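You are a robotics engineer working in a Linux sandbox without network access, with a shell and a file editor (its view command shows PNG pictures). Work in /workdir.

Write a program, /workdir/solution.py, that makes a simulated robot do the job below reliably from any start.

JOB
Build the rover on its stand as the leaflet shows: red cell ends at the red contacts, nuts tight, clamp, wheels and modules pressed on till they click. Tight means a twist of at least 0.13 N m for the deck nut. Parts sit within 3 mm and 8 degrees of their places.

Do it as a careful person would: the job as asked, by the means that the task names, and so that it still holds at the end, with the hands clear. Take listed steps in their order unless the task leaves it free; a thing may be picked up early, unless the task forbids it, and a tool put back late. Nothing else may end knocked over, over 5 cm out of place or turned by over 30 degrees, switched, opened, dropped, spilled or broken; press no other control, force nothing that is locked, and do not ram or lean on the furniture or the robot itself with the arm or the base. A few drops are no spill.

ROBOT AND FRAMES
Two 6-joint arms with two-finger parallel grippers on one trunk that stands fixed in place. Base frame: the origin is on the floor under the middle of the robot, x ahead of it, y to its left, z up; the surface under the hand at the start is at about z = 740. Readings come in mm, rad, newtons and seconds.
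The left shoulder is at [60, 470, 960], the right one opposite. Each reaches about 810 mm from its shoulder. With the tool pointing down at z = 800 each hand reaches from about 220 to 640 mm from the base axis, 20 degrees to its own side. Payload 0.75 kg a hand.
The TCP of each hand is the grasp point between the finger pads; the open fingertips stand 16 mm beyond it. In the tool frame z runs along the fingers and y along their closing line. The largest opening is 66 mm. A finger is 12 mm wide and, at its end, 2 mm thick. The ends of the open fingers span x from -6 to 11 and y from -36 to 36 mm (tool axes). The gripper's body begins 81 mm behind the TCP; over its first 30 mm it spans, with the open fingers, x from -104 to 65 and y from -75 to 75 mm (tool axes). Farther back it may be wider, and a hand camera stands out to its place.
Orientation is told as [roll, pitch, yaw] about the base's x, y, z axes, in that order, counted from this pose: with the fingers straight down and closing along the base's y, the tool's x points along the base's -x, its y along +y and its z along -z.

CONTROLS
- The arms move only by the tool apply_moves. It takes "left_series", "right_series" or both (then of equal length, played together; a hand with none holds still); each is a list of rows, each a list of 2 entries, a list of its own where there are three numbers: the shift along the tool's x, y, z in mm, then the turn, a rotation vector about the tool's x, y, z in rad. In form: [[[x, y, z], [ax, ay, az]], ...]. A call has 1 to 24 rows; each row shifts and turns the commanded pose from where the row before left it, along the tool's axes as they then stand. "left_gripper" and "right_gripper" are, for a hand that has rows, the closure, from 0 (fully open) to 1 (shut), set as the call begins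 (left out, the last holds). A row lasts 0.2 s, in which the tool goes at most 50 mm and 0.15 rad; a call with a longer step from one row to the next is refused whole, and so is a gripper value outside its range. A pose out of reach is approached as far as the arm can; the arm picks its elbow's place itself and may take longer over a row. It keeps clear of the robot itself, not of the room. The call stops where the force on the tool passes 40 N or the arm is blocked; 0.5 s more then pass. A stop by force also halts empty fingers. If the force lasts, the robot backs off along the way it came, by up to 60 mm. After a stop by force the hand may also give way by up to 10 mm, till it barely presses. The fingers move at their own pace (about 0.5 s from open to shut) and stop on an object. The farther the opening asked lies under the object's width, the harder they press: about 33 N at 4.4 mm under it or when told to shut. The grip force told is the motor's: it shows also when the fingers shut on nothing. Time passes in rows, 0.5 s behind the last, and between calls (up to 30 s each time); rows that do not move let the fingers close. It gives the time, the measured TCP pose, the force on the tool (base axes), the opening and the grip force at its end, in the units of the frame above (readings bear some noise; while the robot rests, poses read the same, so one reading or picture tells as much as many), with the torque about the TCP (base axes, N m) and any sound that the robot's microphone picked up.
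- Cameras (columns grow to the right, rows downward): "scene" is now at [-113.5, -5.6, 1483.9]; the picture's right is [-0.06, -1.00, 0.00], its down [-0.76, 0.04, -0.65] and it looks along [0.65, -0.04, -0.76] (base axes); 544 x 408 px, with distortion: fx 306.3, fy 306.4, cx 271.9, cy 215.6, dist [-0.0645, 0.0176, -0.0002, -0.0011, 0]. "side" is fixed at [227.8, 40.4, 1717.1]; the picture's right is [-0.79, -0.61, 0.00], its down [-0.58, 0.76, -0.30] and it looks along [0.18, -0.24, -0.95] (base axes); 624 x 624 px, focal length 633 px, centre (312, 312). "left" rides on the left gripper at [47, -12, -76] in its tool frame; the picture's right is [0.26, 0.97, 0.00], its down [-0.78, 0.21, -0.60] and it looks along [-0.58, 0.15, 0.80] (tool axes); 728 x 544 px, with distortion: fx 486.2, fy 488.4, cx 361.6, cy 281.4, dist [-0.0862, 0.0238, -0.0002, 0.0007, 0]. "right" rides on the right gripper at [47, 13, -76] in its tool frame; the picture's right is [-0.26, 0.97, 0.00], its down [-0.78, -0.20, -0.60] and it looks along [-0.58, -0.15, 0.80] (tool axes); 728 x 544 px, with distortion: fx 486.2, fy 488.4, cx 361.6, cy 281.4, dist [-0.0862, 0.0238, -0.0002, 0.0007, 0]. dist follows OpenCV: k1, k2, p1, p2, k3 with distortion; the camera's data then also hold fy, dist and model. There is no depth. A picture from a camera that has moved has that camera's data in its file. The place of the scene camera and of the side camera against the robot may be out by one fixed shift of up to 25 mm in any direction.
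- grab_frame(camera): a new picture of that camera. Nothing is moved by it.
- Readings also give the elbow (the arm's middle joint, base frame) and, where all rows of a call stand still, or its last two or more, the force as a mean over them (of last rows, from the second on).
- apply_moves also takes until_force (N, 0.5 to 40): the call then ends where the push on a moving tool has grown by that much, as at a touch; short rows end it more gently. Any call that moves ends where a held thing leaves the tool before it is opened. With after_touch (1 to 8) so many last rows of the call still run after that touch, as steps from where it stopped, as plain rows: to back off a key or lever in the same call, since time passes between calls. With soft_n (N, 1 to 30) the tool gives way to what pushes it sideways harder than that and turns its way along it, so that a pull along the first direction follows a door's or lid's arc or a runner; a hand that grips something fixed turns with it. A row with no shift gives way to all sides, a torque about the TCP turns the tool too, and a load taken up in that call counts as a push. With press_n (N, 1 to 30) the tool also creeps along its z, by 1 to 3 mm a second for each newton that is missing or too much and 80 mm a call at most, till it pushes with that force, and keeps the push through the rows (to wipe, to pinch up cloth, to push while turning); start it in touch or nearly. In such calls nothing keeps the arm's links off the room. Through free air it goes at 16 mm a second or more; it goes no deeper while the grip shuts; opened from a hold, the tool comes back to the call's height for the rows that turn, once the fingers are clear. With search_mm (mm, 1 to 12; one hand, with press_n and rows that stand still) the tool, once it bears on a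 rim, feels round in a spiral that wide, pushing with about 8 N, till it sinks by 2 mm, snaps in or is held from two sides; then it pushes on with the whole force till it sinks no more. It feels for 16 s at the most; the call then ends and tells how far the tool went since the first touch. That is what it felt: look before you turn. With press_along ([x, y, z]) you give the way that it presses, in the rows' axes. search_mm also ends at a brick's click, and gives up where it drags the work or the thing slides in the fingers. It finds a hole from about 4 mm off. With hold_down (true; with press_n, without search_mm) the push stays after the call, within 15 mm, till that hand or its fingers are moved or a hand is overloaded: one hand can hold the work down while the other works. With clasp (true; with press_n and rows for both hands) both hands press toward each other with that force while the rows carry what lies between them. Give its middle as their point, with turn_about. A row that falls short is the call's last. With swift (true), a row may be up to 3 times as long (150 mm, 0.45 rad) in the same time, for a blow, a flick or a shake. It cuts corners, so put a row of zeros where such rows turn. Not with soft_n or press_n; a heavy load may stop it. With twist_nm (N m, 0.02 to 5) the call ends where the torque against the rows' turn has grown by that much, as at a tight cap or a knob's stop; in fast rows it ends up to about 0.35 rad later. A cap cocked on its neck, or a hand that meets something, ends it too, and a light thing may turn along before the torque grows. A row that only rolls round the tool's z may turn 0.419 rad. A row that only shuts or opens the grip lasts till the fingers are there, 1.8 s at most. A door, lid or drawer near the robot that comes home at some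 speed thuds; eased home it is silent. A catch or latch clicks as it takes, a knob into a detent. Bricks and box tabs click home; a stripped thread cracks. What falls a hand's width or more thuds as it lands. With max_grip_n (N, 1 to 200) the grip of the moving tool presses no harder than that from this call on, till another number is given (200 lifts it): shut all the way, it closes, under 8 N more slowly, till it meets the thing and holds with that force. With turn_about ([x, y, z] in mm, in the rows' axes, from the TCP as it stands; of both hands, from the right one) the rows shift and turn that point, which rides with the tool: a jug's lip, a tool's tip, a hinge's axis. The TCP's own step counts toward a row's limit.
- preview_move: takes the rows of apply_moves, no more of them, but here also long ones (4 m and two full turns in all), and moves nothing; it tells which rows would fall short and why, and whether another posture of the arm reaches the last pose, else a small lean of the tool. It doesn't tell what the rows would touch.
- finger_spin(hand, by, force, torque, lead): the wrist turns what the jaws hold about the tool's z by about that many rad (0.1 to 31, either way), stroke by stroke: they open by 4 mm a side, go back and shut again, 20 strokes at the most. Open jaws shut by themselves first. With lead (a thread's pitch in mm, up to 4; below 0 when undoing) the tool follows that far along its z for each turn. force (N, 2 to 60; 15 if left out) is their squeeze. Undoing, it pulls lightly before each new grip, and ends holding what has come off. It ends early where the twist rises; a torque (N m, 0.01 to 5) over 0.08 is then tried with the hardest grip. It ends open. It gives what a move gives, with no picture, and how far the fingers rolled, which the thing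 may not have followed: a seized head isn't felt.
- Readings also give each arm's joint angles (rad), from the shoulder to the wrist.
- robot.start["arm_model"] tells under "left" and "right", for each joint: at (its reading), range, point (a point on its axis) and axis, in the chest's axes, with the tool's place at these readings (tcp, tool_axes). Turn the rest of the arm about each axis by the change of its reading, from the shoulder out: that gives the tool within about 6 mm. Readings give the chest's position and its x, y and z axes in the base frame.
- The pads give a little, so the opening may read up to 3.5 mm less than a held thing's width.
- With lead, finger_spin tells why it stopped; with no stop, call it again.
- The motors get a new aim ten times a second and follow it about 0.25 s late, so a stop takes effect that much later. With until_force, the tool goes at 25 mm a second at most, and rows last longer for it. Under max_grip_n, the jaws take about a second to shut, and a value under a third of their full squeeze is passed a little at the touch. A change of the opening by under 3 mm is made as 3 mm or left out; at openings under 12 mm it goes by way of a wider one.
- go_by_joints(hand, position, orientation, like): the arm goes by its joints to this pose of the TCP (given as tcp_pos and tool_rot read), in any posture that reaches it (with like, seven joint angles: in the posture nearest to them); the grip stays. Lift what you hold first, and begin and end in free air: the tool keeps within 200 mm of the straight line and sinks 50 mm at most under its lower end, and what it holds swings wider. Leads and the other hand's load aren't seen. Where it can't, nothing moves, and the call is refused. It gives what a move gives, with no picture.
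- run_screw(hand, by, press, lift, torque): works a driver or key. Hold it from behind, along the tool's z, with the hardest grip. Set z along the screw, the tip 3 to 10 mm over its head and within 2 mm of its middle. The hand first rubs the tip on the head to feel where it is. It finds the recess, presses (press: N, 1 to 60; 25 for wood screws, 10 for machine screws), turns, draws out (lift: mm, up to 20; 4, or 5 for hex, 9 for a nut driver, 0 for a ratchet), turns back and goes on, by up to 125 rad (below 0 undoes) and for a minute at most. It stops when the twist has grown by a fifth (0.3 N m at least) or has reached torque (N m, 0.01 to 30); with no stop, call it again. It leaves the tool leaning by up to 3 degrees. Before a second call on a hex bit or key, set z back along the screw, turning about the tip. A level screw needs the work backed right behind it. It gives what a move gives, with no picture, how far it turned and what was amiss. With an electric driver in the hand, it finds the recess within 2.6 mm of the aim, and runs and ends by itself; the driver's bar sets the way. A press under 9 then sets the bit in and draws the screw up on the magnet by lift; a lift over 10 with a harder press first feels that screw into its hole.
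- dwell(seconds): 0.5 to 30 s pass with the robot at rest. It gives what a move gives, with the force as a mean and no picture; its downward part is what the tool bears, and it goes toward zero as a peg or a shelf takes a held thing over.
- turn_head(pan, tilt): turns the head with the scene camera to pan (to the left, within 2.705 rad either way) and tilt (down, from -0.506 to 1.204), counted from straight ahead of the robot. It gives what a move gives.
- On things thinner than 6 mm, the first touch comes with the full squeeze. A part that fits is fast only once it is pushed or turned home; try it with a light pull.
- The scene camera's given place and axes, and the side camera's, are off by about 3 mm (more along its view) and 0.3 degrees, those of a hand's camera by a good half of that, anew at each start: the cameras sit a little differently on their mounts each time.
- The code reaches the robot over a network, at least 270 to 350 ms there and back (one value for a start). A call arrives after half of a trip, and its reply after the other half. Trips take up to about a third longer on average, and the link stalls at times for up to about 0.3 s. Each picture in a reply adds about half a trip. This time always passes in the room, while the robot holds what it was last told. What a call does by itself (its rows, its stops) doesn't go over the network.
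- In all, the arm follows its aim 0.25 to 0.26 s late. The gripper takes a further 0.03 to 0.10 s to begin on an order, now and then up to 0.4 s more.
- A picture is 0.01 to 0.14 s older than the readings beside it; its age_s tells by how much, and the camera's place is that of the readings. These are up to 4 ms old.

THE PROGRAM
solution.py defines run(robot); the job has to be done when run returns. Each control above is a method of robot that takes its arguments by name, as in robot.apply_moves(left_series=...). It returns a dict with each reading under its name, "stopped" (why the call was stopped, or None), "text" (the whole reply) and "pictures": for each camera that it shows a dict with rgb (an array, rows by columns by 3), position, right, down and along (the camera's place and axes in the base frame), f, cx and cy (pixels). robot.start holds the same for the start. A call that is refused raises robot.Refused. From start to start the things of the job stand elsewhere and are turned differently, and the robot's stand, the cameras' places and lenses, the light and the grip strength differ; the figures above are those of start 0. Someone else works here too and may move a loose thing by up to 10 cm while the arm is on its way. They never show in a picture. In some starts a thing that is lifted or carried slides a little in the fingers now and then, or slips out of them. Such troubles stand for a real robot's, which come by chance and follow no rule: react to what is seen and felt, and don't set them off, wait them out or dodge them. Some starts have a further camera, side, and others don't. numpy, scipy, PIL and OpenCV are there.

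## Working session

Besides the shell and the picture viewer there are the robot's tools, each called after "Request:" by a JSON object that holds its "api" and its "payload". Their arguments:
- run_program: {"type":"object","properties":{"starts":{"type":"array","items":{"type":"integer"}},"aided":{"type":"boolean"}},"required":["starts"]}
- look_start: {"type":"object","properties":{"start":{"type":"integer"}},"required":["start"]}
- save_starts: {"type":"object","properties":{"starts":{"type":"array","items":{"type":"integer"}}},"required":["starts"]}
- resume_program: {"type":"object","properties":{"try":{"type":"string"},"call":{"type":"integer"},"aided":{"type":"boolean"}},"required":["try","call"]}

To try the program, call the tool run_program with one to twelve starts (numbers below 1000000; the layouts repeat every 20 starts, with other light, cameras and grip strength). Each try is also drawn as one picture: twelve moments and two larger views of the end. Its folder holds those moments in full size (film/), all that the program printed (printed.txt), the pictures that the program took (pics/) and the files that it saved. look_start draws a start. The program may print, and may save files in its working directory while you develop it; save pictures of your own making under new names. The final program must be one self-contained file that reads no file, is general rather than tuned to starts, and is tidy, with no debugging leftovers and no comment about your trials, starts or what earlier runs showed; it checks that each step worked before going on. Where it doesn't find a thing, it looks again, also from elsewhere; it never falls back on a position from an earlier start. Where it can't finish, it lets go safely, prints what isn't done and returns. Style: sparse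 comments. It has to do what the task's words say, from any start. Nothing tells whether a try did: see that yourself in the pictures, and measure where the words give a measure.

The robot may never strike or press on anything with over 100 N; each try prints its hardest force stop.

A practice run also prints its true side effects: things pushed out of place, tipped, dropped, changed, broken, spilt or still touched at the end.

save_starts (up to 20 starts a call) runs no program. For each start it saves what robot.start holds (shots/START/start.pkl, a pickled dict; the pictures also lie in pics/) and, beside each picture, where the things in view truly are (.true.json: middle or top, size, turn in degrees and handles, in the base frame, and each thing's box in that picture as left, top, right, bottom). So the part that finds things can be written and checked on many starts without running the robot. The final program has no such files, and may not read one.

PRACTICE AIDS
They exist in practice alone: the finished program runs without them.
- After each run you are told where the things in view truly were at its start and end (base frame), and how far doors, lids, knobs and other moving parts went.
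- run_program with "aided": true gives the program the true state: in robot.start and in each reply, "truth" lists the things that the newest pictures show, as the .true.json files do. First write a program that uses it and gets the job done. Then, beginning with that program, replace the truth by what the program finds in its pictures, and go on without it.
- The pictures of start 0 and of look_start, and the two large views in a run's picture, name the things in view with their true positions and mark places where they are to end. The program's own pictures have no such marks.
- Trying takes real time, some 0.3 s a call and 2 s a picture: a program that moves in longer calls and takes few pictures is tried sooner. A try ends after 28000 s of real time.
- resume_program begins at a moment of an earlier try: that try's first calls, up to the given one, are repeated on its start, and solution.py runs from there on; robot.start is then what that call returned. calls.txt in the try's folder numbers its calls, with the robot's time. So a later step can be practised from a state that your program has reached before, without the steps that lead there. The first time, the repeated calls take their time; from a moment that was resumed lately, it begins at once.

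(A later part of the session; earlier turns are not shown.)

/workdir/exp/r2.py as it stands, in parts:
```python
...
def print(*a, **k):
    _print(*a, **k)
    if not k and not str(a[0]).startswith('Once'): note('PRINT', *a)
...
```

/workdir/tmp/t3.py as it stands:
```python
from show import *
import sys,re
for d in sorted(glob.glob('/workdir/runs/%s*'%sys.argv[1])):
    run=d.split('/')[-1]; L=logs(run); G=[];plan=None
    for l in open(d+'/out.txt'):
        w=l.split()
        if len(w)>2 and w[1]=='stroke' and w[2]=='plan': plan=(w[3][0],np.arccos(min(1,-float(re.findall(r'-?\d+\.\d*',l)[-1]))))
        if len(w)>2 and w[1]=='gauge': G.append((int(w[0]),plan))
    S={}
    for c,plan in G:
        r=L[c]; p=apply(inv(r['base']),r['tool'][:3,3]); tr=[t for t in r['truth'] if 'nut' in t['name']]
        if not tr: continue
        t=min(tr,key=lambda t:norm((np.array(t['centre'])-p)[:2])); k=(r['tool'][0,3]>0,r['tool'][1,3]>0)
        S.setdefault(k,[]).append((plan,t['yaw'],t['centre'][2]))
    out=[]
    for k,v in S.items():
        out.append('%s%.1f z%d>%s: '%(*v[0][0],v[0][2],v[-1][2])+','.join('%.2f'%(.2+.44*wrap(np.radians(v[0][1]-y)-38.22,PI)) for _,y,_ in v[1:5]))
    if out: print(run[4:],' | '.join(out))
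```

Request:
{"api": "run_program", "payload": {"starts": [802,803,805,806,809,811,812,814,815,816,817,819], "aided": true}}

```text
start 802: the program ran to its end; ended at 3064 s after 1614 calls; force stops 0; side effects: none; picture: runs/044_start802/film.png
truly, at the start (base frame, mm): gear motor middle [496.0, 59.0, 759.0], turned 167.0 degrees; rover cell middle [576.0, 60.0, 757.0], turned 3.0 degrees; gear motor middle [496.0, -239.0, 759.0], turned 13.0 degrees; rover cell middle [616.0, 60.0, 757.0], turned -177.0 degrees; deck spacer middle [628.0, -350.0, 765.0], turned -63.0 degrees; deck spacer middle [380.0, -396.0, 765.0], turned 78.0 degrees; deck spacer middle [378.0, -354.0, 765.0], turned -105.0 degrees; deck spacer middle [428.0, -395.0, 765.0], turned 165.0 degrees; rover deck middle [533.0, 185.0, 772.0], turned -90.0 degrees; rover wheel middle [422.0, 52.0, 774.0], turned 84.0 degrees; rover wheel middle [422.0, -232.0, 774.0], turned 96.0 degrees; motor clamp middle [597.0, -195.0, 753.0], turned 178.0 degrees; deck nut middle [548.0, -308.0, 754.0], turned 12.0 degrees; deck nut middle [467.0, -374.0, 754.0], turned 101.0 degrees; deck nut middle [414.0, -300.0, 754.0], turned -90.0 degrees; deck nut middle [414.0, -350.0, 754.0], turned -90.0 degrees
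truly, at the end (base frame, mm): gear motor middle [540.0, -40.0, 783.0], turned 90.0 degrees; rover cell middle [490.0, -90.0, 781.0], turned 180.0 degrees; gear motor middle [540.0, -140.0, 783.0], turned 90.0 degrees; rover cell middle [455.0, -90.0, 781.0], turned 0.0 degrees; deck spacer middle [585.0, -124.0, 789.0], turned -33.0 degrees; deck spacer middle [438.0, -46.0, 789.0], turned 108.0 degrees; deck spacer middle [585.0, -56.0, 789.0], turned 166.0 degrees; deck spacer middle [439.0, -134.0, 789.0], turned 27.0 degrees; rover deck middle [512.0, -90.0, 818.0], turned -89.0 degrees; rover wheel middle [556.0, -24.0, 783.0], turned 177.0 degrees; rover wheel middle [556.0, -156.0, 783.0], turned 109.0 degrees; motor clamp middle [556.0, -90.0, 799.0], turned -90.0 degrees; deck nut middle [585.0, -124.0, 815.0], turned -61.0 degrees; deck nut middle [439.0, -46.0, 815.0], turned -125.0 degrees; deck nut middle [585.0, -56.0, 815.0], turned 132.0 degrees; deck nut middle [439.0, -134.0, 815.0], turned 46.0 degrees
The rover is built.

start 803: the program ran to its end; ended at 3165 s after 1600 calls; force stops 0; side effects: none; picture: runs/044_start803/film.png
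truly, at the start (base frame, mm): gear motor middle [396.0, 209.0, 759.0], turned 167.0 degrees; rover cell middle [476.0, 210.0, 757.0], turned 9.0 degrees; gear motor middle [396.0, -89.0, 759.0], turned 13.0 degrees; rover cell middle [516.0, 210.0, 757.0], turned -171.0 degrees; deck spacer middle [523.0, -176.0, 765.0], turned -88.0 degrees; deck spacer middle [374.0, -288.0, 765.0], turned -16.0 degrees; deck spacer middle [420.0, -155.0, 765.0], turned -90.0 degrees; deck spacer middle [398.0, -322.0, 757.0], turned -61.0 degrees; rover deck middle [433.0, 335.0, 772.0], turned -90.0 degrees; rover wheel middle [322.0, 202.0, 774.0], turned 73.0 degrees; rover wheel middle [322.0, -82.0, 774.0], turned 109.0 degrees; motor clamp middle [541.0, 17.0, 753.0], turned 85.0 degrees; deck nut middle [362.0, -150.0, 754.0], turned -90.0 degrees; deck nut middle [392.0, -221.0, 754.0], turned -97.0 degrees; deck nut middle [314.0, -150.0, 754.0], turned -90.0 degrees; deck nut middle [314.0, -200.0, 754.0], turned -90.0 degrees
truly, at the end (base frame, mm): gear motor middle [439.0, 110.0, 783.0], turned 90.0 degrees; rover cell middle [390.0, 61.0, 781.0], turned 175.0 degrees; gear motor middle [439.0, 11.0, 783.0], turned 90.0 degrees; rover cell middle [354.0, 61.0, 781.0], turned 0.0 degrees; deck spacer middle [484.0, 94.0, 789.0], turned 55.0 degrees; deck spacer middle [338.0, 17.0, 789.0], turned 14.0 degrees; deck spacer middle [484.0, 26.0, 789.0], turned 180.0 degrees; deck spacer middle [338.0, 104.0, 789.0], turned -45.0 degrees; rover deck middle [411.0, 61.0, 818.0], turned -90.0 degrees; rover wheel middle [455.0, 126.0, 783.0], turned 64.0 degrees; rover wheel middle [455.0, -6.0, 783.0], turned 100.0 degrees; motor clamp middle [455.0, 60.0, 799.0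], turned 90.0 degrees; deck nut middle [484.0, 26.0, 815.0], turned 108.0 degrees; deck nut middle [338.0, 105.0, 815.0], turned 82.0 degrees; deck nut middle [484.0, 94.0, 815.0], turned -171.0 degrees; deck nut middle [338.0, 17.0, 815.0], turned 125.0 degrees
Once more: no grasp was found for the clamp.
Once more: the nut was not where it should be.
Once more: the range sensor lay otherwise.
The rover is built.

start 805: the program ran to its end; ended at 3124 s after 1542 calls; force stops 0; side effects: none; picture: runs/044_start805/film.png
truly, at the start (base frame, mm): gear motor middle [446.0, 109.0, 759.0], turned 167.0 degrees; rover cell middle [526.0, 110.0, 757.0], turned 24.0 degrees; gear motor middle [446.0, -189.0, 759.0], turned 12.0 degrees; rover cell middle [566.0, 110.0, 757.0], turned -156.0 degrees; deck spacer middle [349.0, -282.0, 765.0], turned 175.0 degrees; deck spacer middle [471.0, -382.0, 765.0], turned -39.0 degrees; deck spacer middle [408.0, -284.0, 765.0], turned 150.0 degrees; deck spacer middle [355.0, -419.0, 757.0], turned 131.0 degrees; rover deck middle [483.0, 235.0, 772.0], turned -90.0 degrees; rover wheel middle [372.0, 102.0, 774.0], turned 84.0 degrees; rover wheel middle [372.0, -182.0, 774.0], turned 97.0 degrees; motor clamp middle [560.0, -205.0, 753.0], turned -90.0 degrees; deck nut middle [465.0, -272.0, 754.0], turned -178.0 degrees; deck nut middle [450.0, -333.0, 754.0], turned 65.0 degrees; deck nut middle [364.0, -250.0, 754.0], turned -90.0 degrees; deck nut middle [342.0, -368.0, 754.0], turned 21.0 degrees
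truly, at the end (base frame, mm): gear motor middle [491.0, 11.0, 783.0], turned 90.0 degrees; rover cell middle [441.0, -38.0, 781.0], turned 180.0 degrees; gear motor middle [490.0, -89.0, 783.0], turned 89.0 degrees; rover cell middle [405.0, -38.0, 781.0], turned 0.0 degrees; deck spacer middle [536.0, -5.0, 789.0], turned -125.0 degrees; deck spacer middle [389.0, -82.0, 789.0], turned 58.0 degrees; deck spacer middle [535.0, -73.0, 789.0], turned -119.0 degrees; deck spacer middle [389.0, 6.0, 789.0], turned -66.0 degrees; rover deck middle [461.0, -39.0, 818.0], turned -91.0 degrees; rover wheel middle [507.0, 27.0, 783.0], turned 118.0 degrees; rover wheel middle [506.0, -105.0, 783.0], turned 87.0 degrees; motor clamp middle [506.0, -39.0, 799.0], turned -90.0 degrees; deck nut middle [535.0, -73.0, 815.0], turned -47.0 degrees; deck nut middle [388.0, -82.0, 815.0], turned -63.0 degrees; deck nut middle [535.0, -5.0, 815.0], turned 60.0 degrees; deck nut middle [389.0, 6.0, 815.0], turned 72.0 degrees
The rover is built.

start 806: the program ran to its end; ended at 3171 s after 1574 calls; force stops 0; side effects: none; picture: runs/044_start806/film.png
truly, at the start (base frame, mm): gear motor middle [496.0, 59.0, 759.0], turned 167.0 degrees; rover cell middle [576.0, 60.0, 757.0], turned 11.0 degrees; gear motor middle [496.0, -239.0, 759.0], turned 13.0 degrees; rover cell middle [616.0, 60.0, 757.0], turned -169.0 degrees; deck spacer middle [593.0, -367.0, 765.0], turned -63.0 degrees; deck spacer middle [494.0, -358.0, 765.0], turned -5.0 degrees; deck spacer middle [520.0, -305.0, 765.0], turned -90.0 degrees; deck spacer middle [465.0, -504.0, 757.0], turned -91.0 degrees; rover deck middle [533.0, 185.0, 772.0], turned -90.0 degrees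; rover wheel middle [422.0, 52.0, 774.0], turned 76.0 degrees; rover wheel middle [422.0, -232.0, 774.0], turned 105.0 degrees; motor clamp middle [531.0, -178.0, 753.0], turned -10.0 degrees; deck nut middle [462.0, -300.0, 754.0], turned -90.0 degrees; deck nut middle [462.0, -350.0, 754.0], turned -90.0 degrees; deck nut middle [391.0, -294.0, 754.0], turned -173.0 degrees; deck nut middle [401.0, -362.0, 754.0], turned -2.0 degrees
truly, at the end (base frame, mm): gear motor middle [540.0, -40.0, 783.0], turned 90.0 degrees; rover cell middle [490.0, -89.0, 781.0], turned 179.0 degrees; gear motor middle [539.0, -139.0, 783.0], turned 89.0 degrees; rover cell middle [455.0, -88.0, 781.0], turned 0.0 degrees; deck spacer middle [585.0, -56.0, 789.0], turned -97.0 degrees; deck spacer middle [439.0, -132.0, 789.0], turned 34.0 degrees; deck spacer middle [584.0, -124.0, 789.0], turned -120.0 degrees; deck spacer middle [439.0, -43.0, 789.0], turned 44.0 degrees; rover deck middle [512.0, -89.0, 818.0], turned -91.0 degrees; rover wheel middle [557.0, -24.0, 783.0], turned 177.0 degrees; rover wheel middle [555.0, -155.0, 783.0], turned 122.0 degrees; motor clamp middle [556.0, -89.0, 799.0], turned 89.0 degrees; deck nut middle [584.0, -124.0, 815.0], turned 88.0 degrees; deck nut middle [438.0, -132.0, 815.0], turned -128.0 degrees; deck nut middle [585.0, -56.0, 815.0], turned 11.0 degrees; deck nut middle [439.0, -44.0, 815.0], turned -85.0 degrees
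Once more: the controller lay otherwise.
Once more: the controller lay otherwise.
Once more: the controller lay otherwise.
The rover is built.

start 809: the program ran to its end; ended at 2597 s after 1364 calls; force stops 0; side effects: none; picture: runs/044_start809/film.png
truly, at the start (base frame, mm): gear motor middle [396.0, 9.0, 759.0], turned 167.0 degrees; rover cell middle [476.0, 10.0, 757.0], turned 13.0 degrees; gear motor middle [396.0, -289.0, 759.0], turned 13.0 degrees; rover cell middle [516.0, 10.0, 757.0], turned -167.0 degrees; deck spacer middle [535.0, -352.0, 765.0], turned -51.0 degrees; deck spacer middle [421.0, -536.0, 757.0], turned 98.0 degrees; deck spacer middle [497.0, -356.0, 765.0], turned -162.0 degrees; deck spacer middle [398.0, -500.0, 757.0], turned -52.0 degrees; rover deck middle [433.0, 135.0, 772.0], turned -90.0 degrees; rover wheel middle [322.0, 2.0, 774.0], turned 69.0 degrees; rover wheel middle [322.0, -282.0, 774.0], turned 114.0 degrees; motor clamp middle [516.0, -281.0, 753.0], turned -49.0 degrees; deck nut middle [338.0, -389.0, 754.0], turned 6.0 degrees; deck nut middle [393.0, -408.0, 754.0], turned -38.0 degrees; deck nut middle [277.0, -333.0, 754.0], turned 11.0 degrees; deck nut middle [290.0, -409.0, 754.0], turned 85.0 degrees
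truly, at the end (base frame, mm): gear motor middle [441.0, -89.0, 783.0], turned 90.0 degrees; rover cell middle [391.0, -138.0, 781.0], turned 179.0 degrees; gear motor middle [440.0, -189.0, 783.0], turned 89.0 degrees; rover cell middle [355.0, -138.0, 781.0], turned 180.0 degrees; deck spacer middle [486.0, -105.0, 789.0], turned -19.0 degrees; deck spacer middle [339.0, -94.0, 789.0], turned -172.0 degrees; deck spacer middle [485.0, -173.0, 789.0], turned 78.0 degrees; deck spacer middle [339.0, -182.0, 789.0], turned -156.0 degrees; rover deck middle [412.0, -139.0, 818.0], turned -91.0 degrees; rover wheel middle [457.0, -74.0, 783.0], turned 174.0 degrees; rover wheel middle [455.0, -205.0, 783.0], turned 79.0 degrees; motor clamp middle [456.0, -139.0, 799.0], turned 89.0 degrees; deck nut middle [339.0, -182.0, 815.0], turned -88.0 degrees; deck nut middle [485.0, -174.0, 815.0], turned 132.0 degrees; deck nut middle [486.0, -106.0, 815.0], turned -104.0 degrees; deck nut middle [340.0, -94.0, 815.0], turned -41.0 degrees
The rover is built.

start 811: the program ran to its end; ended at 3029 s after 1653 calls; force stops 0; side effects: none; picture: runs/044_start811/film.png
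truly, at the start (base frame, mm): gear motor middle [396.0, 159.0, 759.0], turned 167.0 degrees; rover cell middle [476.0, 160.0, 757.0], turned 8.0 degrees; gear motor middle [396.0, -139.0, 759.0], turned 13.0 degrees; rover cell middle [516.0, 160.0, 757.0], turned -172.0 degrees; deck spacer middle [499.0, -204.0, 765.0], turned -108.0 degrees; deck spacer middle [461.0, -399.0, 757.0], turned 30.0 degrees; deck spacer middle [516.0, -265.0, 765.0], turned -38.0 degrees; deck spacer middle [434.0, -254.0, 765.0], turned -9.0 degrees; rover deck middle [433.0, 285.0, 772.0], turned -90.0 degrees; rover wheel middle [322.0, 152.0, 774.0], turned 69.0 degrees; rover wheel middle [322.0, -132.0, 774.0], turned 113.0 degrees; motor clamp middle [494.0, -131.0, 753.0], turned 127.0 degrees; deck nut middle [362.0, -200.0, 754.0], turned -90.0 degrees; deck nut middle [313.0, -379.0, 746.0], turned 177.0 degrees; deck nut middle [280.0, -203.0, 754.0], turned 119.0 degrees; deck nut middle [295.0, -310.0, 754.0], turned -5.0 degrees
truly, at the end (base frame, mm): gear motor middle [439.0, 60.0, 783.0], turned 90.0 degrees; rover cell middle [390.0, 10.0, 781.0], turned 0.0 degrees; gear motor middle [439.0, -39.0, 783.0], turned 90.0 degrees; rover cell middle [353.0, 11.0, 781.0], turned 0.0 degrees; deck spacer middle [483.0, -23.0, 789.0], turned 176.0 degrees; deck spacer middle [337.0, 55.0, 789.0], turned -134.0 degrees; deck spacer middle [337.0, -34.0, 789.0], turned -99.0 degrees; deck spacer middle [484.0, 44.0, 789.0], turned -33.0 degrees; rover deck middle [410.0, 10.0, 818.0], turned -90.0 degrees; rover wheel middle [455.0, 76.0, 783.0], turned 104.0 degrees; rover wheel middle [455.0, -55.0, 783.0], turned 97.0 degrees; motor clamp middle [454.0, 10.0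, 799.0], turned -91.0 degrees; deck nut middle [483.0, -24.0, 815.0], turned 118.0 degrees; deck nut middle [338.0, 55.0, 815.0], turned 60.0 degrees; deck nut middle [484.0, 44.0, 815.0], turned -3.0 degrees; deck nut middle [337.0, -33.0, 815.0], turned 170.0 degrees
Once more: the fingers came off the nut.
The rover is built.

start 812: the program ran to its end; ended at 2800 s after 1469 calls; force stops 0; side effects: none; picture: runs/044_start812/film.png
truly, at the start (base frame, mm): gear motor middle [446.0, 59.0, 759.0], turned 167.0 degrees; rover cell middle [526.0, 60.0, 757.0], turned 18.0 degrees; gear motor middle [446.0, -239.0, 759.0], turned 12.0 degrees; rover cell middle [566.0, 60.0, 757.0], turned -162.0 degrees; deck spacer middle [543.0, -285.0, 765.0], turned -22.0 degrees; deck spacer middle [434.0, -460.0, 757.0], turned 107.0 degrees; deck spacer middle [326.0, -320.0, 765.0], turned -90.0 degrees; deck spacer middle [507.0, -424.0, 765.0], turned 143.0 degrees; rover deck middle [483.0, 185.0, 772.0], turned -90.0 degrees; rover wheel middle [372.0, 52.0, 774.0], turned 81.0 degrees; rover wheel middle [372.0, -232.0, 774.0], turned 100.0 degrees; motor clamp middle [430.0, -175.0, 753.0], turned -6.0 degrees; deck nut middle [412.0, -300.0, 754.0], turned -90.0 degrees; deck nut middle [412.0, -350.0, 754.0], turned -90.0 degrees; deck nut middle [364.0, -300.0, 754.0], turned -90.0 degrees; deck nut middle [364.0, -387.0, 754.0], turned -91.0 degrees
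truly, at the end (base frame, mm): gear motor middle [489.0, -40.0, 783.0], turned 90.0 degrees; rover cell middle [440.0, -89.0, 781.0], turned 177.0 degrees; gear motor middle [489.0, -139.0, 783.0], turned 90.0 degrees; rover cell middle [404.0, -89.0, 781.0], turned 0.0 degrees; deck spacer middle [533.0, -124.0, 789.0], turned -23.0 degrees; deck spacer middle [388.0, -45.0, 789.0], turned -76.0 degrees; deck spacer middle [534.0, -55.0, 789.0], turned 16.0 degrees; deck spacer middle [388.0, -133.0, 789.0], turned -97.0 degrees; rover deck middle [460.0, -90.0, 818.0], turned -90.0 degrees; rover wheel middle [505.0, -24.0, 783.0], turned 174.0 degrees; rover wheel middle [505.0, -155.0, 783.0], turned 119.0 degrees; motor clamp middle [505.0, -90.0, 799.0], turned -90.0 degrees; deck nut middle [534.0, -124.0, 815.0], turned 146.0 degrees; deck nut middle [388.0, -133.0, 815.0], turned -174.0 degrees; deck nut middle [534.0, -56.0, 815.0], turned 80.0 degrees; deck nut middle [388.0, -45.0, 815.0], turned 153.0 degrees
The rover is built.

start 814: the program ran to its end; ended at 2858 s after 1431 calls; force stops 0; side effects: none; picture: runs/044_start814/film.png
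truly, at the start (base frame, mm): gear motor middle [446.0, 209.0, 759.0], turned 167.0 degrees; rover cell middle [526.0, 210.0, 757.0], turned 8.0 degrees; gear motor middle [446.0, -89.0, 759.0], turned 13.0 degrees; rover cell middle [566.0, 210.0, 757.0], turned -172.0 degrees; deck spacer middle [512.0, -155.0, 765.0], turned -90.0 degrees; deck spacer middle [387.0, -241.0, 765.0], turned -83.0 degrees; deck spacer middle [556.0, -202.0, 765.0], turned -157.0 degrees; deck spacer middle [431.0, -351.0, 757.0], turned 93.0 degrees; rover deck middle [483.0, 335.0, 772.0], turned -90.0 degrees; rover wheel middle [372.0, 202.0, 774.0], turned 74.0 degrees; rover wheel middle [372.0, -82.0, 774.0], turned 107.0 degrees; motor clamp middle [537.0, -65.0, 753.0], turned 110.0 degrees; deck nut middle [412.0, -150.0, 754.0], turned -90.0 degrees; deck nut middle [425.0, -268.0, 754.0], turned -170.0 degrees; deck nut middle [330.0, -152.0, 754.0], turned -13.0 degrees; deck nut middle [364.0, -200.0, 754.0], turned -90.0 degrees
truly, at the end (base frame, mm): gear motor middle [489.0, 110.0, 783.0], turned 90.0 degrees; rover cell middle [440.0, 60.0, 781.0], turned 180.0 degrees; gear motor middle [489.0, 10.0, 783.0], turned 89.0 degrees; rover cell middle [404.0, 60.0, 781.0], turned 0.0 degrees; deck spacer middle [534.0, 26.0, 789.0], turned -104.0 degrees; deck spacer middle [388.0, 17.0, 789.0], turned 20.0 degrees; deck spacer middle [535.0, 94.0, 789.0], turned -125.0 degrees; deck spacer middle [389.0, 105.0, 789.0], turned 117.0 degrees; rover deck middle [461.0, 60.0, 818.0], turned -91.0 degrees; rover wheel middle [506.0, 126.0, 783.0], turned 89.0 degrees; rover wheel middle [505.0, -6.0, 783.0], turned 5.0 degrees; motor clamp middle [505.0, 60.0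, 799.0], turned 89.0 degrees; deck nut middle [534.0, 26.0, 815.0], turned -171.0 degrees; deck nut middle [389.0, 105.0, 815.0], turned -122.0 degrees; deck nut middle [535.0, 94.0, 815.0], turned -67.0 degrees; deck nut middle [388.0, 17.0, 815.0], turned 45.0 degrees
Once more: the nut was not where it should be.
Once more: the sounder lay otherwise.
Once more: the sounder lay otherwise.
The rover is built.

start 815: the program ran to its end; ended at 3042 s after 1592 calls; force stops 0; side effects: none; picture: runs/044_start815/film.png
truly, at the start (base frame, mm): gear motor middle [396.0, 109.0, 759.0], turned 167.0 degrees; rover cell middle [476.0, 110.0, 757.0], turned 0.0 degrees; gear motor middle [396.0, -189.0, 759.0], turned 13.0 degrees; rover cell middle [516.0, 110.0, 757.0], turned 180.0 degrees; deck spacer middle [510.0, -311.0, 765.0], turned 13.0 degrees; deck spacer middle [299.0, -354.0, 765.0], turned 105.0 degrees; deck spacer middle [440.0, -239.0, 765.0], turned 66.0 degrees; deck spacer middle [458.0, -351.0, 765.0], turned 144.0 degrees; rover deck middle [433.0, 235.0, 772.0], turned -90.0 degrees; rover wheel middle [322.0, 102.0, 774.0], turned 71.0 degrees; rover wheel middle [322.0, -182.0, 774.0], turned 109.0 degrees; motor clamp middle [532.0, -205.0, 753.0], turned 99.0 degrees; deck nut middle [362.0, -250.0, 754.0], turned -90.0 degrees; deck nut middle [396.0, -293.0, 754.0], turned -111.0 degrees; deck nut middle [305.0, -222.0, 754.0], turned -59.0 degrees; deck nut middle [303.0, -313.0, 754.0], turned 118.0 degrees
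truly, at the end (base frame, mm): gear motor middle [440.0, 10.0, 783.0], turned 90.0 degrees; rover cell middle [390.0, -40.0, 781.0], turned 180.0 degrees; gear motor middle [439.0, -90.0, 783.0], turned 89.0 degrees; rover cell middle [354.0, -40.0, 781.0], turned 0.0 degrees; deck spacer middle [485.0, -6.0, 789.0], turned 38.0 degrees; deck spacer middle [338.0, -83.0, 789.0], turned -132.0 degrees; deck spacer middle [484.0, -74.0, 789.0], turned -12.0 degrees; deck spacer middle [339.0, 5.0, 789.0], turned -124.0 degrees; rover deck middle [411.0, -40.0, 818.0], turned -91.0 degrees; rover wheel middle [456.0, 26.0, 783.0], turned 97.0 degrees; rover wheel middle [455.0, -106.0, 783.0], turned 105.0 degrees; motor clamp middle [456.0, -40.0, 799.0], turned -90.0 degrees; deck nut middle [484.0, -74.0, 815.0], turned 124.0 degrees; deck nut middle [485.0, -6.0, 815.0], turned 77.0 degrees; deck nut middle [338.0, -83.0, 815.0], turned -149.0 degrees; deck nut middle [339.0, 5.0, 815.0], turned 50.0 degrees
Once more: the fingers came off the nut.
Once more: the nut was not where it should be.
The rover is built.

start 816: the program ran to its end; ended at 3028 s after 1569 calls; force stops 0; side effects: none; picture: runs/044_start816/film.png
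truly, at the start (base frame, mm): gear motor middle [446.0, 159.0, 759.0], turned 167.0 degrees; rover cell middle [526.0, 160.0, 757.0], turned 5.0 degrees; gear motor middle [446.0, -139.0, 759.0], turned 13.0 degrees; rover cell middle [566.0, 160.0, 757.0], turned -175.0 degrees; deck spacer middle [502.0, -230.0, 765.0], turned -48.0 degrees; deck spacer middle [535.0, -245.0, 765.0], turned 0.0 degrees; deck spacer middle [571.0, -267.0, 765.0], turned 164.0 degrees; deck spacer middle [469.0, -389.0, 757.0], turned 7.0 degrees; rover deck middle [483.0, 285.0, 772.0], turned -90.0 degrees; rover wheel middle [372.0, 152.0, 774.0], turned 66.0 degrees; rover wheel middle [372.0, -132.0, 774.0], turned 116.0 degrees; motor clamp middle [560.0, -155.0, 753.0], turned -90.0 degrees; deck nut middle [412.0, -200.0, 754.0], turned -90.0 degrees; deck nut middle [414.0, -282.0, 754.0], turned 145.0 degrees; deck nut middle [362.0, -186.0, 754.0], turned -136.0 degrees; deck nut middle [349.0, -267.0, 754.0], turned 1.0 degrees
truly, at the end (base frame, mm): gear motor middle [490.0, 60.0, 783.0], turned 90.0 degrees; rover cell middle [441.0, 11.0, 781.0], turned 179.0 degrees; gear motor middle [489.0, -40.0, 783.0], turned 89.0 degrees; rover cell middle [405.0, 11.0, 781.0], turned -1.0 degrees; deck spacer middle [533.0, -25.0, 789.0], turned -105.0 degrees; deck spacer middle [534.0, 43.0, 789.0], turned 174.0 degrees; deck spacer middle [388.0, -34.0, 789.0], turned 147.0 degrees; deck spacer middle [389.0, 55.0, 789.0], turned -71.0 degrees; rover deck middle [461.0, 10.0, 818.0], turned -90.0 degrees; rover wheel middle [506.0, 75.0, 783.0], turned 97.0 degrees; rover wheel middle [505.0, -56.0, 783.0], turned 81.0 degrees; motor clamp middle [505.0, 10.0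, 799.0], turned -90.0 degrees; deck nut middle [534.0, -25.0, 815.0], turned 89.0 degrees; deck nut middle [388.0, 55.0, 815.0], turned -129.0 degrees; deck nut middle [534.0, 43.0, 815.0], turned 100.0 degrees; deck nut middle [388.0, -33.0, 815.0], turned -174.0 degrees
Once more: the fingers came off the nut.
The rover is built.

start 817: the program ran to its end; ended at 2939 s after 1540 calls; force stops 0; side effects: none; picture: runs/044_start817/film.png
truly, at the start (base frame, mm): gear motor middle [446.0, 9.0, 759.0], turned 167.0 degrees; rover cell middle [526.0, 10.0, 757.0], turned 7.0 degrees; gear motor middle [446.0, -289.0, 759.0], turned 13.0 degrees; rover cell middle [566.0, 10.0, 757.0], turned -173.0 degrees; deck spacer middle [546.0, -414.0, 765.0], turned -121.0 degrees; deck spacer middle [375.0, -474.0, 765.0], turned -40.0 degrees; deck spacer middle [504.0, -374.0, 765.0], turned 51.0 degrees; deck spacer middle [428.0, -542.0, 757.0], turned 162.0 degrees; rover deck middle [483.0, 135.0, 772.0], turned -90.0 degrees; rover wheel middle [372.0, 2.0, 774.0], turned 74.0 degrees; rover wheel middle [372.0, -282.0, 774.0], turned 108.0 degrees; motor clamp middle [548.0, -270.0, 753.0], turned 17.0 degrees; deck nut middle [412.0, -350.0, 754.0], turned -90.0 degrees; deck nut middle [445.0, -404.0, 754.0], turned -23.0 degrees; deck nut middle [341.0, -350.0, 754.0], turned -13.0 degrees; deck nut middle [333.0, -440.0, 754.0], turned -109.0 degrees
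truly, at the end (base frame, mm): gear motor middle [489.0, -91.0, 783.0], turned 90.0 degrees; rover cell middle [439.0, -140.0, 781.0], turned 179.0 degrees; gear motor middle [488.0, -190.0, 783.0], turned 89.0 degrees; rover cell middle [404.0, -139.0, 781.0], turned -1.0 degrees; deck spacer middle [534.0, -107.0, 789.0], turned -53.0 degrees; deck spacer middle [388.0, -183.0, 789.0], turned -39.0 degrees; deck spacer middle [533.0, -175.0, 789.0], turned 113.0 degrees; deck spacer middle [389.0, -95.0, 789.0], turned 84.0 degrees; rover deck middle [460.0, -140.0, 818.0], turned -90.0 degrees; rover wheel middle [506.0, -75.0, 783.0], turned 177.0 degrees; rover wheel middle [504.0, -206.0, 783.0], turned 112.0 degrees; motor clamp middle [505.0, -141.0, 799.0], turned 90.0 degrees; deck nut middle [533.0, -175.0, 815.0], turned 84.0 degrees; deck nut middle [534.0, -107.0, 815.0], turned 125.0 degrees; deck nut middle [387.0, -183.0, 815.0], turned -65.0 degrees; deck nut middle [388.0, -95.0, 815.0], turned -153.0 degrees
The rover is built.

start 819: the program ran to its end; ended at 3227 s after 1683 calls; force stops 0; side effects: none; picture: runs/044_start819/film.png
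truly, at the start (base frame, mm): gear motor middle [446.0, 109.0, 759.0], turned 167.0 degrees; rover cell middle [526.0, 110.0, 757.0], turned 9.0 degrees; gear motor middle [446.0, -189.0, 759.0], turned 13.0 degrees; rover cell middle [566.0, 110.0, 757.0], turned -171.0 degrees; deck spacer middle [563.0, -345.0, 765.0], turned 55.0 degrees; deck spacer middle [419.0, -397.0, 757.0], turned 45.0 degrees; deck spacer middle [575.0, -297.0, 765.0], turned -31.0 degrees; deck spacer middle [479.0, -443.0, 757.0], turned -158.0 degrees; rover deck middle [483.0, 235.0, 772.0], turned -90.0 degrees; rover wheel middle [372.0, 102.0, 774.0], turned 67.0 degrees; rover wheel middle [372.0, -182.0, 774.0], turned 116.0 degrees; motor clamp middle [530.0, -180.0, 753.0], turned -70.0 degrees; deck nut middle [435.0, -248.0, 754.0], turned 3.0 degrees; deck nut middle [470.0, -398.0, 750.0], turned -12.0 degrees; deck nut middle [375.0, -247.0, 754.0], turned -15.0 degrees; deck nut middle [379.0, -399.0, 748.0], turned 78.0 degrees
truly, at the end (base frame, mm): gear motor middle [491.0, 10.0, 783.0], turned 90.0 degrees; rover cell middle [442.0, -39.0, 781.0], turned 179.0 degrees; gear motor middle [490.0, -89.0, 783.0], turned 90.0 degrees; rover cell middle [406.0, -39.0, 781.0], turned 0.0 degrees; deck spacer middle [535.0, -6.0, 789.0], turned 36.0 degrees; deck spacer middle [390.0, -84.0, 789.0], turned 145.0 degrees; deck spacer middle [535.0, -74.0, 789.0], turned -9.0 degrees; deck spacer middle [389.0, 4.0, 789.0], turned 158.0 degrees; rover deck middle [462.0, -40.0, 818.0], turned -90.0 degrees; rover wheel middle [507.0, 26.0, 783.0], turned 100.0 degrees; rover wheel middle [506.0, -105.0, 783.0], turned 110.0 degrees; motor clamp middle [507.0, -40.0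, 799.0], turned -90.0 degrees; deck nut middle [536.0, -74.0, 815.0], turned -80.0 degrees; deck nut middle [389.0, 4.0, 815.0], turned 120.0 degrees; deck nut middle [535.0, -6.0, 815.0], turned 154.0 degrees; deck nut middle [390.0, -84.0, 815.0], turned -81.0 degrees
The rover is built.
```

```bash
cd /workdir; cat > tmp/f3.py <<'EOF'
import re,glob,sys,math
nums=lambda s:[float(x) for x in re.findall(r'-?\d+\.\d*',s)]
for d in sorted(glob.glob('/workdir/runs/%s*'%sys.argv[1])):
    line='';P=[]
    for l in open(d+'/out.txt'):
        w=l.split()
        if len(w)<3: continue
        if w[1]=='stroke' and w[2]=='plan':
            if line: print(line)
            tilt=math.acos(min(1,-nums(l)[-1])); line='%s %s %s t%.1f n%s'%(d[-3:],w[0],w[3][0],tilt,w[4]); P=[]
        elif w[1]=='eased': E=nums(l)
        elif w[1]=='closed': C=nums(l)
        elif w[1]=='pressed': P.append(nums(l))
        elif w[1]=='stroke' and P:
            line+=' | c%4.1f>%4.1f xy%.1f z%4.1f..%4.1f e%4.1f'%(E[2],C[2],max(math.hypot(*p[:2]) for p in P),min(p[2] for p in P),max(p[2] for p in P),nums(l)[2]); P=[]
        elif w[1]=='TROUBLE' and 'fingers came' in l: line+=' OFF@'+w[0]
    print(line)
EOF
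python3 tmp/f3.py 044; ./py tmp/t3.py 044; grep -B1 "came off" runs/044*/out.txt | cut -c1-170
```

```text
802 577 r t0.5 n20 | c-0.7>-0.4 xy2.1 z-0.8.. 0.2 e-0.8 | c 0.7>-0.0 xy0.9 z-2.9..-2.4 e-3.0
802 803 r t0.7 n15 | c 1.2>-0.1 xy0.5 z-1.7..-0.3 e-1.9 | c 1.0> 2.7 xy1.2 z-1.3..-0.2 e 1.4 | c-1.5>-1.4 xy0.7 z-0.7..-0.3 e-1.9
802 1049 r t0.0 n52 | c 0.5> 0.5 xy1.4 z-1.0..-0.0 e-0.5
802 1228 r t0.0 n52 | c-0.8>-1.0 xy1.6 z-1.0.. 0.0 e-1.6
803 588 l t0.4 n21 | c-1.6>-2.0 xy1.4 z-0.7..-0.2 e-2.7 | c 0.8>-1.2 xy1.3 z-0.9..-0.1 e-2.1
803 782 l t0.0 n27 | c 0.6>-1.4 xy1.4 z-2.7..-0.2 e-3.9 | c-1.0>-0.9 xy1.4 z-5.4..-0.2 e-6.3
803 1014 l t0.0 n52 | c 0.6> 1.0 xy2.4 z-0.5.. 0.3 e 1.0
803 1212 l t0.0 n52 | c-0.1>-1.4 xy2.0 z-1.0..-0.0 e-2.0
805 515 r t0.4 n20 | c 0.4> 0.4 xy1.0 z-1.5..-0.6 e-1.2 | c 0.7>-1.3 xy0.7 z-0.9..-0.1 e-2.2
805 695 r t0.7 n16 | c-0.4>-0.2 xy1.2 z-0.4.. 0.0 e-0.7 | c-0.3>-0.1 xy1.6 z-0.9..-0.2 e-1.0 | c 1.3> 1.2 xy2.0 z-1.2..-0.5 e 0.0
805 960 r t0.0 n52 | c-1.5>-2.0 xy1.5 z-1.8..-0.2 e-3.7
805 1150 l t0.0 n52 | c 0.9> 1.0 xy1.3 z-0.8.. 0.6 e 0.4
806 607 r t0.7 n21 | c-0.5>-0.3 xy1.2 z-1.2.. 0.1 e-1.8 | c 0.1> 0.2 xy1.7 z-0.7..-0.0 e-0.5
806 794 r t0.7 n15 | c 0.2> 0.3 xy1.1 z-0.4.. 0.1 e-0.1 | c 0.2>-0.1 xy1.7 z-0.5..-0.1 e-0.7 | c 1.8> 2.2 xy1.5 z-0.5..-0.1 e 1.8
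806 1003 r t0.0 n52 | c-0.0>-0.0 xy1.2 z-0.7.. 0.1 e-0.5
806 1179 r t0.0 n52 | c 1.0> 0.2 xy1.1 z-0.3.. 0.3 e 0.1
809 526 r t0.0 n52 | c 0.5> 0.6 xy1.1 z-1.0.. 0.2 e-0.4
809 701 r t0.0 n52 | c-1.5>-1.7 xy0.6 z-1.2.. 0.2 e-2.6
809 880 r t0.0 n52 | c-0.8>-1.4 xy0.6 z-0.7..-0.1 e-2.2
809 1047 r t0.0 n52 | c 1.3> 1.6 xy0.4 z-0.2.. 0.2 e 1.5
811 558 r t0.4 n22 | c-3.7>-1.2 xy1.1 z-3.9..-1.5 e-4.2 | c 1.4>-2.6 xy1.5 z-0.7..-0.2 e-3.0 OFF@740
811 742 r t0.4 n21
811 836 l t0.3 n23 | c 0.9> 1.1 xy0.9 z-0.6.. 0.1 e 0.7 | c 1.2> 1.2 xy1.1 z-1.1..-0.1 e 0.4
811 1050 r t0.0 n52 | c 0.4> 0.4 xy2.2 z-0.7.. 0.2 e 0.0
811 1235 l t0.0 n53 | c-0.1>-0.2 xy1.3 z-0.5.. 0.0 e-0.7
812 566 r t0.2 n28 | c-0.3>-0.3 xy1.5 z-1.2.. 0.0 e-1.4 | c 0.5>-3.7 xy1.8 z-0.7.. 0.1 e-3.6
812 751 r t0.5 n20 | c 0.1> 1.6 xy0.4 z-0.4.. 0.0 e 1.4 | c 0.3>-0.3 xy0.6 z-0.7..-0.1 e-0.8
812 942 r t0.0 n52 | c 0.7> 0.7 xy0.9 z-0.5.. 0.0 e 0.4
812 1119 r t0.0 n52 | c 1.4> 1.4 xy1.2 z-1.1..-0.0 e 0.8
814 528 l t0.6 n17 | c-1.4>-0.8 xy0.7 z-0.9..-0.2 e-1.6 | c 1.3>-1.8 xy1.1 z-0.7..-0.2 e-2.7 | c 0.9> 0.8 xy1.2 z-1.1..-0.2 e-0.5
814 744 l t0.3 n21 | c-0.8>-0.4 xy0.9 z-2.7..-2.4 e-3.2 | c 0.0> 1.2 xy1.5 z-2.9..-2.4 e-1.8
814 932 l t0.0 n52 | c 1.5> 0.9 xy1.7 z-0.7.. 0.1 e 0.6
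814 1112 l t0.0 n53 | c-0.5>-0.6 xy2.0 z-0.6.. 0.3 e-1.0
815 563 r t0.0 n52 | c-1.4>-2.2 xy1.8 z-3.7..-0.2 e-5.7 OFF@728
815 730 r t0.0 n52
815 829 r t0.5 n20 | c-0.3> 2.8 xy1.9 z-0.4.. 3.6 e 2.7 | c 1.8> 3.3 xy1.1 z-0.6..-0.1 e 2.9
815 1064 r t0.0 n52 | c 0.8> 0.9 xy1.8 z-1.4..-0.5 e-0.4
815 1244 l t0.0 n52 | c 0.4> 0.0 xy0.7 z-0.7..-0.0 e-0.4
816 569 r t0.6 n17 | c 0.9> 1.1 xy2.0 z-0.6.. 1.4 e 0.7 | c 0.2> 0.6 xy1.8 z-0.6..-0.2 e-0.0 | c-0.2> 1.4 xy0.5 z-0.8..-0.1 e 0.6
816 804 l t0.5 n18 | c 1.3> 1.6 xy0.6 z-0.8.. 0.0 e 0.9 | c 9.7> 9.4 xy6.9 z-0.1.. 0.3 e 9.9 OFF@879
816 881 l t0.5 n18 | c-1.6>-1.7 xy1.1 z-0.7..-0.2 e-2.2 | c-2.1>-1.6 xy1.2 z-0.3.. 0.4 e-1.7
816 1063 r t0.0 n52 | c-0.5>-0.5 xy1.8 z-0.6.. 0.1 e-1.0
816 1253 l t0.0 n52 | c-0.6>-0.4 xy1.3 z-2.9..-0.2 e-2.9
817 551 r t0.0 n52 | c 0.5> 2.7 xy1.6 z-2.3..-0.5 e 0.8
817 764 r t0.2 n25 | c 0.2>-1.6 xy0.9 z-1.2..-0.2 e-2.4 | c-3.1>-2.2 xy0.8 z-1.8..-0.7 e-4.1
817 1020 r t0.0 n52 | c-0.7>-0.7 xy1.7 z-1.2.. 0.1 e-1.9
817 1200 r t0.0 n52 | c-0.2>-0.8 xy0.9 z-3.0.. 0.2 e-3.5
819 540 r t0.4 n19 | c 1.7> 2.9 xy1.0 z-1.9..-1.4 e 1.0 | c 1.6> 1.2 xy0.8 z-0.4.. 0.1 e 3.8
819 751 r t0.7 n15 | c 0.9> 1.0 xy0.7 z-0.4.. 0.2 e 0.7 | c-0.0> 0.1 xy0.7 z-0.5..-0.0 e-0.4 | c-0.5> 3.2 xy0.7 z-0.6.. 0.2 e 2.6
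819 999 r t0.0 n52 | c 0.5> 0.5 xy1.5 z-0.6.. 0.0 e-0.1
819 1224 l t0.0 n52 | c-0.3>-0.6 xy1.2 z-0.7.. 1.4 e-1.3
start802 r0.5 z820>815.0: 0.26 | r0.7 z820>815.0: 0.26 | r0.0 z820>815.0: 0.22 | r0.0 z820>815.0: 0.39
start803 l0.4 z820>815.0: 0.31 | l0.0 z820>815.0: 0.26 | l0.0 z820>815.0: 0.37 | l0.0 z820>815.0: 0.41
start805 r0.4 z820>815.0: 0.25 | r0.7 z820>815.0: 0.34 | r0.0 z820>815.0: 0.35 | l0.0 z820>815.0: 0.25
start806 r0.7 z820>815.0: 0.25 | r0.7 z820>815.0: 0.24 | r0.0 z820>815.0: 0.27 | r0.0 z820>815.0: 0.28
start809 r0.0 z820>815.0: 0.27 | r0.0 z820>815.0: 0.23 | r0.0 z820>815.0: 0.29 | r0.0 z820>815.0: 0.48
start811 r0.4 z820>815.0: 0.25,0.34 | l0.3 z820>815.0: 0.31 | r0.0 z820>815.0: 0.41 | l0.0 z820>815.0: 0.31
start812 r0.2 z820>815.0: 0.28 | r0.5 z820>815.0: 0.28 | r0.0 z820>815.0: 0.26 | r0.0 z820>815.0: 0.28
start814 l0.6 z820>815.0: 0.33 | l0.3 z820>815.0: 0.34 | l0.0 z820>815.0: 0.33 | l0.0 z820>815.0: 0.25
start815 r0.0 z820>815.0: 0.27,0.30 | r0.5 z820>815.0: 0.36 | r0.0 z820>815.0: 0.22 | l0.0 z820>815.0: 0.28
start816 r0.6 z820>815.0: 0.28 | l0.5 z820>815.0: -0.04,0.35 | r0.0 z820>815.0: 0.37 | l0.0 z820>815.0: 0.26
start817 r0.0 z820>815.0: 0.72 | r0.2 z820>815.0: 0.29 | r0.0 z820>815.0: 0.24 | r0.0 z820>815.0: 0.23
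start819 r0.4 z820>815.0: 0.25 | r0.7 z820>815.0: 0.29 | r0.0 z820>815.0: 0.27 | l0.0 z820>815.0: 0.45
runs/044_start811/out.txt-739 stroke 4 25 [1.35 4.45 4.49] twist 0.096 w 20.2 [8.7 9.  0.4] 
runs/044_start811/out.txt:740 TROUBLE the fingers came off the nut 
--
runs/044_start815/out.txt-727 stroke 4 25 [ 6.83 -1.19  4.73] twist 0.110 w 20.2 [4.8 2.5 1. ] 
runs/044_start815/out.txt:728 TROUBLE the fingers came off the nut 
--
runs/044_start816/out.txt-879   ?> ['left hand out of reach, approached as far as the arm can: row 1 (row 1: the arm is stretched; short by 0.0 mm and 0.07 rad)']
runs/044_start816/out.txt:879 TROUBLE the fingers came off the nut 
```

```bash
cd /workdir && awk '$1>=804 && $1<=900' runs/044_start816/out.txt | cut -c1-190; grep -c "?>" runs/044*/out.txt runs/042*/out.txt runs/037*/out.txt | grep -v ":0"
```

```text
804     look 429 0.82 900 0.49 [-0.38 -0.92  0.    0.    0.    3.62]
804 inspect (108, np.float64(0.51), array([-0.22, -0.54,  0.02,  1.35, -5.56, -0.  ])) (108, np.float64(0.57), array([  0.08,  -0.5 ,   0.54,   8.85, -42.42,   0.04]))
804 stroke plan left 18 [ 0.47  0.11 -0.88]
809     look 809 0.65 806 0.57 [-0.26 -0.97  0.    0.    0.    4.36]
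811     look 523 0.67 56 0.85 [-0.23 -0.84  0.    0.    0.    4.97]
811 gauge 218 0.47 [-0.54  0.08  0.33]
819   eased [ 0.36 -1.38  1.33]
820   closed [ 0.71 -0.41  1.57]
821   pressed [-0.07 -0.56  0.01] 2.0 [ 5.6 -6.8  1.9] 0.0
822   pressed [-0.14 -0.31 -0.08] 2.0 [ 3.6 -4.7  3. ] 0.0
823   pressed [-0.01 -0.3  -0.18] 2.0 [ 3.6 -4.5  2.9] 0.0
824   pressed [ 0.03 -0.42 -0.35] 2.0 [ 2.9 -4.8  2.7] 0.0
825   pressed [ 0.06 -0.43 -0.27] 2.0 [ 2.7 -3.6  1.9] 0.0
826   pressed [ 0.1  -0.48 -0.35] 2.0 [ 2.9 -3.5  2. ] 0.0
827   pressed [ 0.2  -0.46 -0.36] 2.0 [ 3.2 -3.3  1.5] 0.0
828   pressed [ 0.02 -0.39 -0.29] 2.0 [-3.8  3.2 -2.6] 0.0
829   pressed [ 0.39 -0.45 -0.36] 2.0 [ 2.4 -3.9  3.4] 0.0
830   pressed [ 0.14  0.05 -0.31] 2.0 [-6.   6.5  3.6] 0.0
831   pressed [ 0.33  0.02 -0.44] 2.0 [-6.4  5.6  5.1] 0.0
832   pressed [ 0.31 -0.11 -0.47] 2.0 [-5.2  3.3  1.8] 0.0
833   pressed [ 0.1  -0.22 -0.66] 2.0 [-6.   4.5  2.8] 0.0
834   pressed [ 0.17 -0.42 -0.75] 2.0 [-7.6  5.7  3.8] 0.0
835   pressed [ 0.05 -0.36 -0.77] 2.0 [-6.2  4.   3.8] 0.0
836   pressed [-0.19 -0.31 -0.72] 2.0 [-7.3  5.   2.9] 0.0
837   pressed [-0.16 -0.37 -0.72] 2.0 [-6.   4.   2.5] 0.0
838 stroke 17 8 [-0.03 -1.17  0.86] twist -0.037 w 21.1 [1.5 0.6 2.4] led
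859   eased [ 1.26 -3.02  9.7 ]
860   closed [0.88 0.51 9.42]
861   pressed [-0.92  0.3   0.21] 2.0 [ 2.6 -3.7 22.9] 0.0
862   pressed [-0.9   0.44  0.22] 2.0 [ 3.1 -3.6 22.5] 0.0
863   pressed [-0.6   1.05  0.13] 2.0 [ 2.1 -1.9 23. ] 0.0
864   pressed [-0.01  2.23  0.12] 2.0 [ 1.2 -1.  23. ] 0.0
865   pressed [2.57 6.11 0.22] 2.0 [ 1.9 -1.7 19.3] 0.0
866   pressed [3.41 5.64 0.01] 2.0 [ 1.5 -1.2 22.6] 0.0
867   pressed [ 4.03  5.31 -0.07] 2.0 [ 3.3 -0.4 22.2] 0.0
868   pressed [ 4.66  5.05 -0.08] 2.0 [ 3.9 -1.6 22.5] 0.0
869   pressed [ 4.68  4.79 -0.03] 2.0 [-0.9  4.  23.6] 0.0
870   pressed [4.71 4.24 0.1 ] 2.0 [-3.3  4.6 24. ] 0.0
871   pressed [5.21 3.65 0.1 ] 2.0 [-3.7  4.6 23.8] 0.0
872   pressed [5.4  3.26 0.09] 2.0 [-2.2  4.  23.5] 0.0
873   pressed [5.19 3.14 0.25] 2.0 [-1.5  3.7 23.2] 0.0
874   pressed [5.22 2.86 0.15] 2.0 [-1.7  3.8 23.3] 0.0
875   pressed [4.81 2.88 0.28] 2.0 [-0.7  2.7 22.6] 0.0
876   pressed [4.58 2.89 0.34] 2.0 [-0.8  2.5 23.1] 0.0
877   pressed [4.32 3.01 0.34] 2.0 [-0.6  3.5 22.4] 0.0
878 stroke 17 8 [4.49 2.18 9.92] twist -0.008 w 0.0 [ 1.6  1.5 18.1] led
879   ?> ['left hand out of reach, approached as far as the arm can: row 1 (row 1: the arm is stretched; short by 0.0 mm and 0.07 rad)']
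879 TROUBLE the fingers came off the nut 
881 stroke plan left 18 [ 0.47  0.11 -0.88]
886     look 806 0.65 827 0.56 [-0.34 -1.    0.   -0.    0.01 14.79]
888     look 529 0.67 63 0.85 [-0.36 -0.81  0.   -0.    0.01 15.68]
888 gauge 218 0.46 [ 0.31 -0.18  0.23]
runs/044_start816/out.txt:1
```

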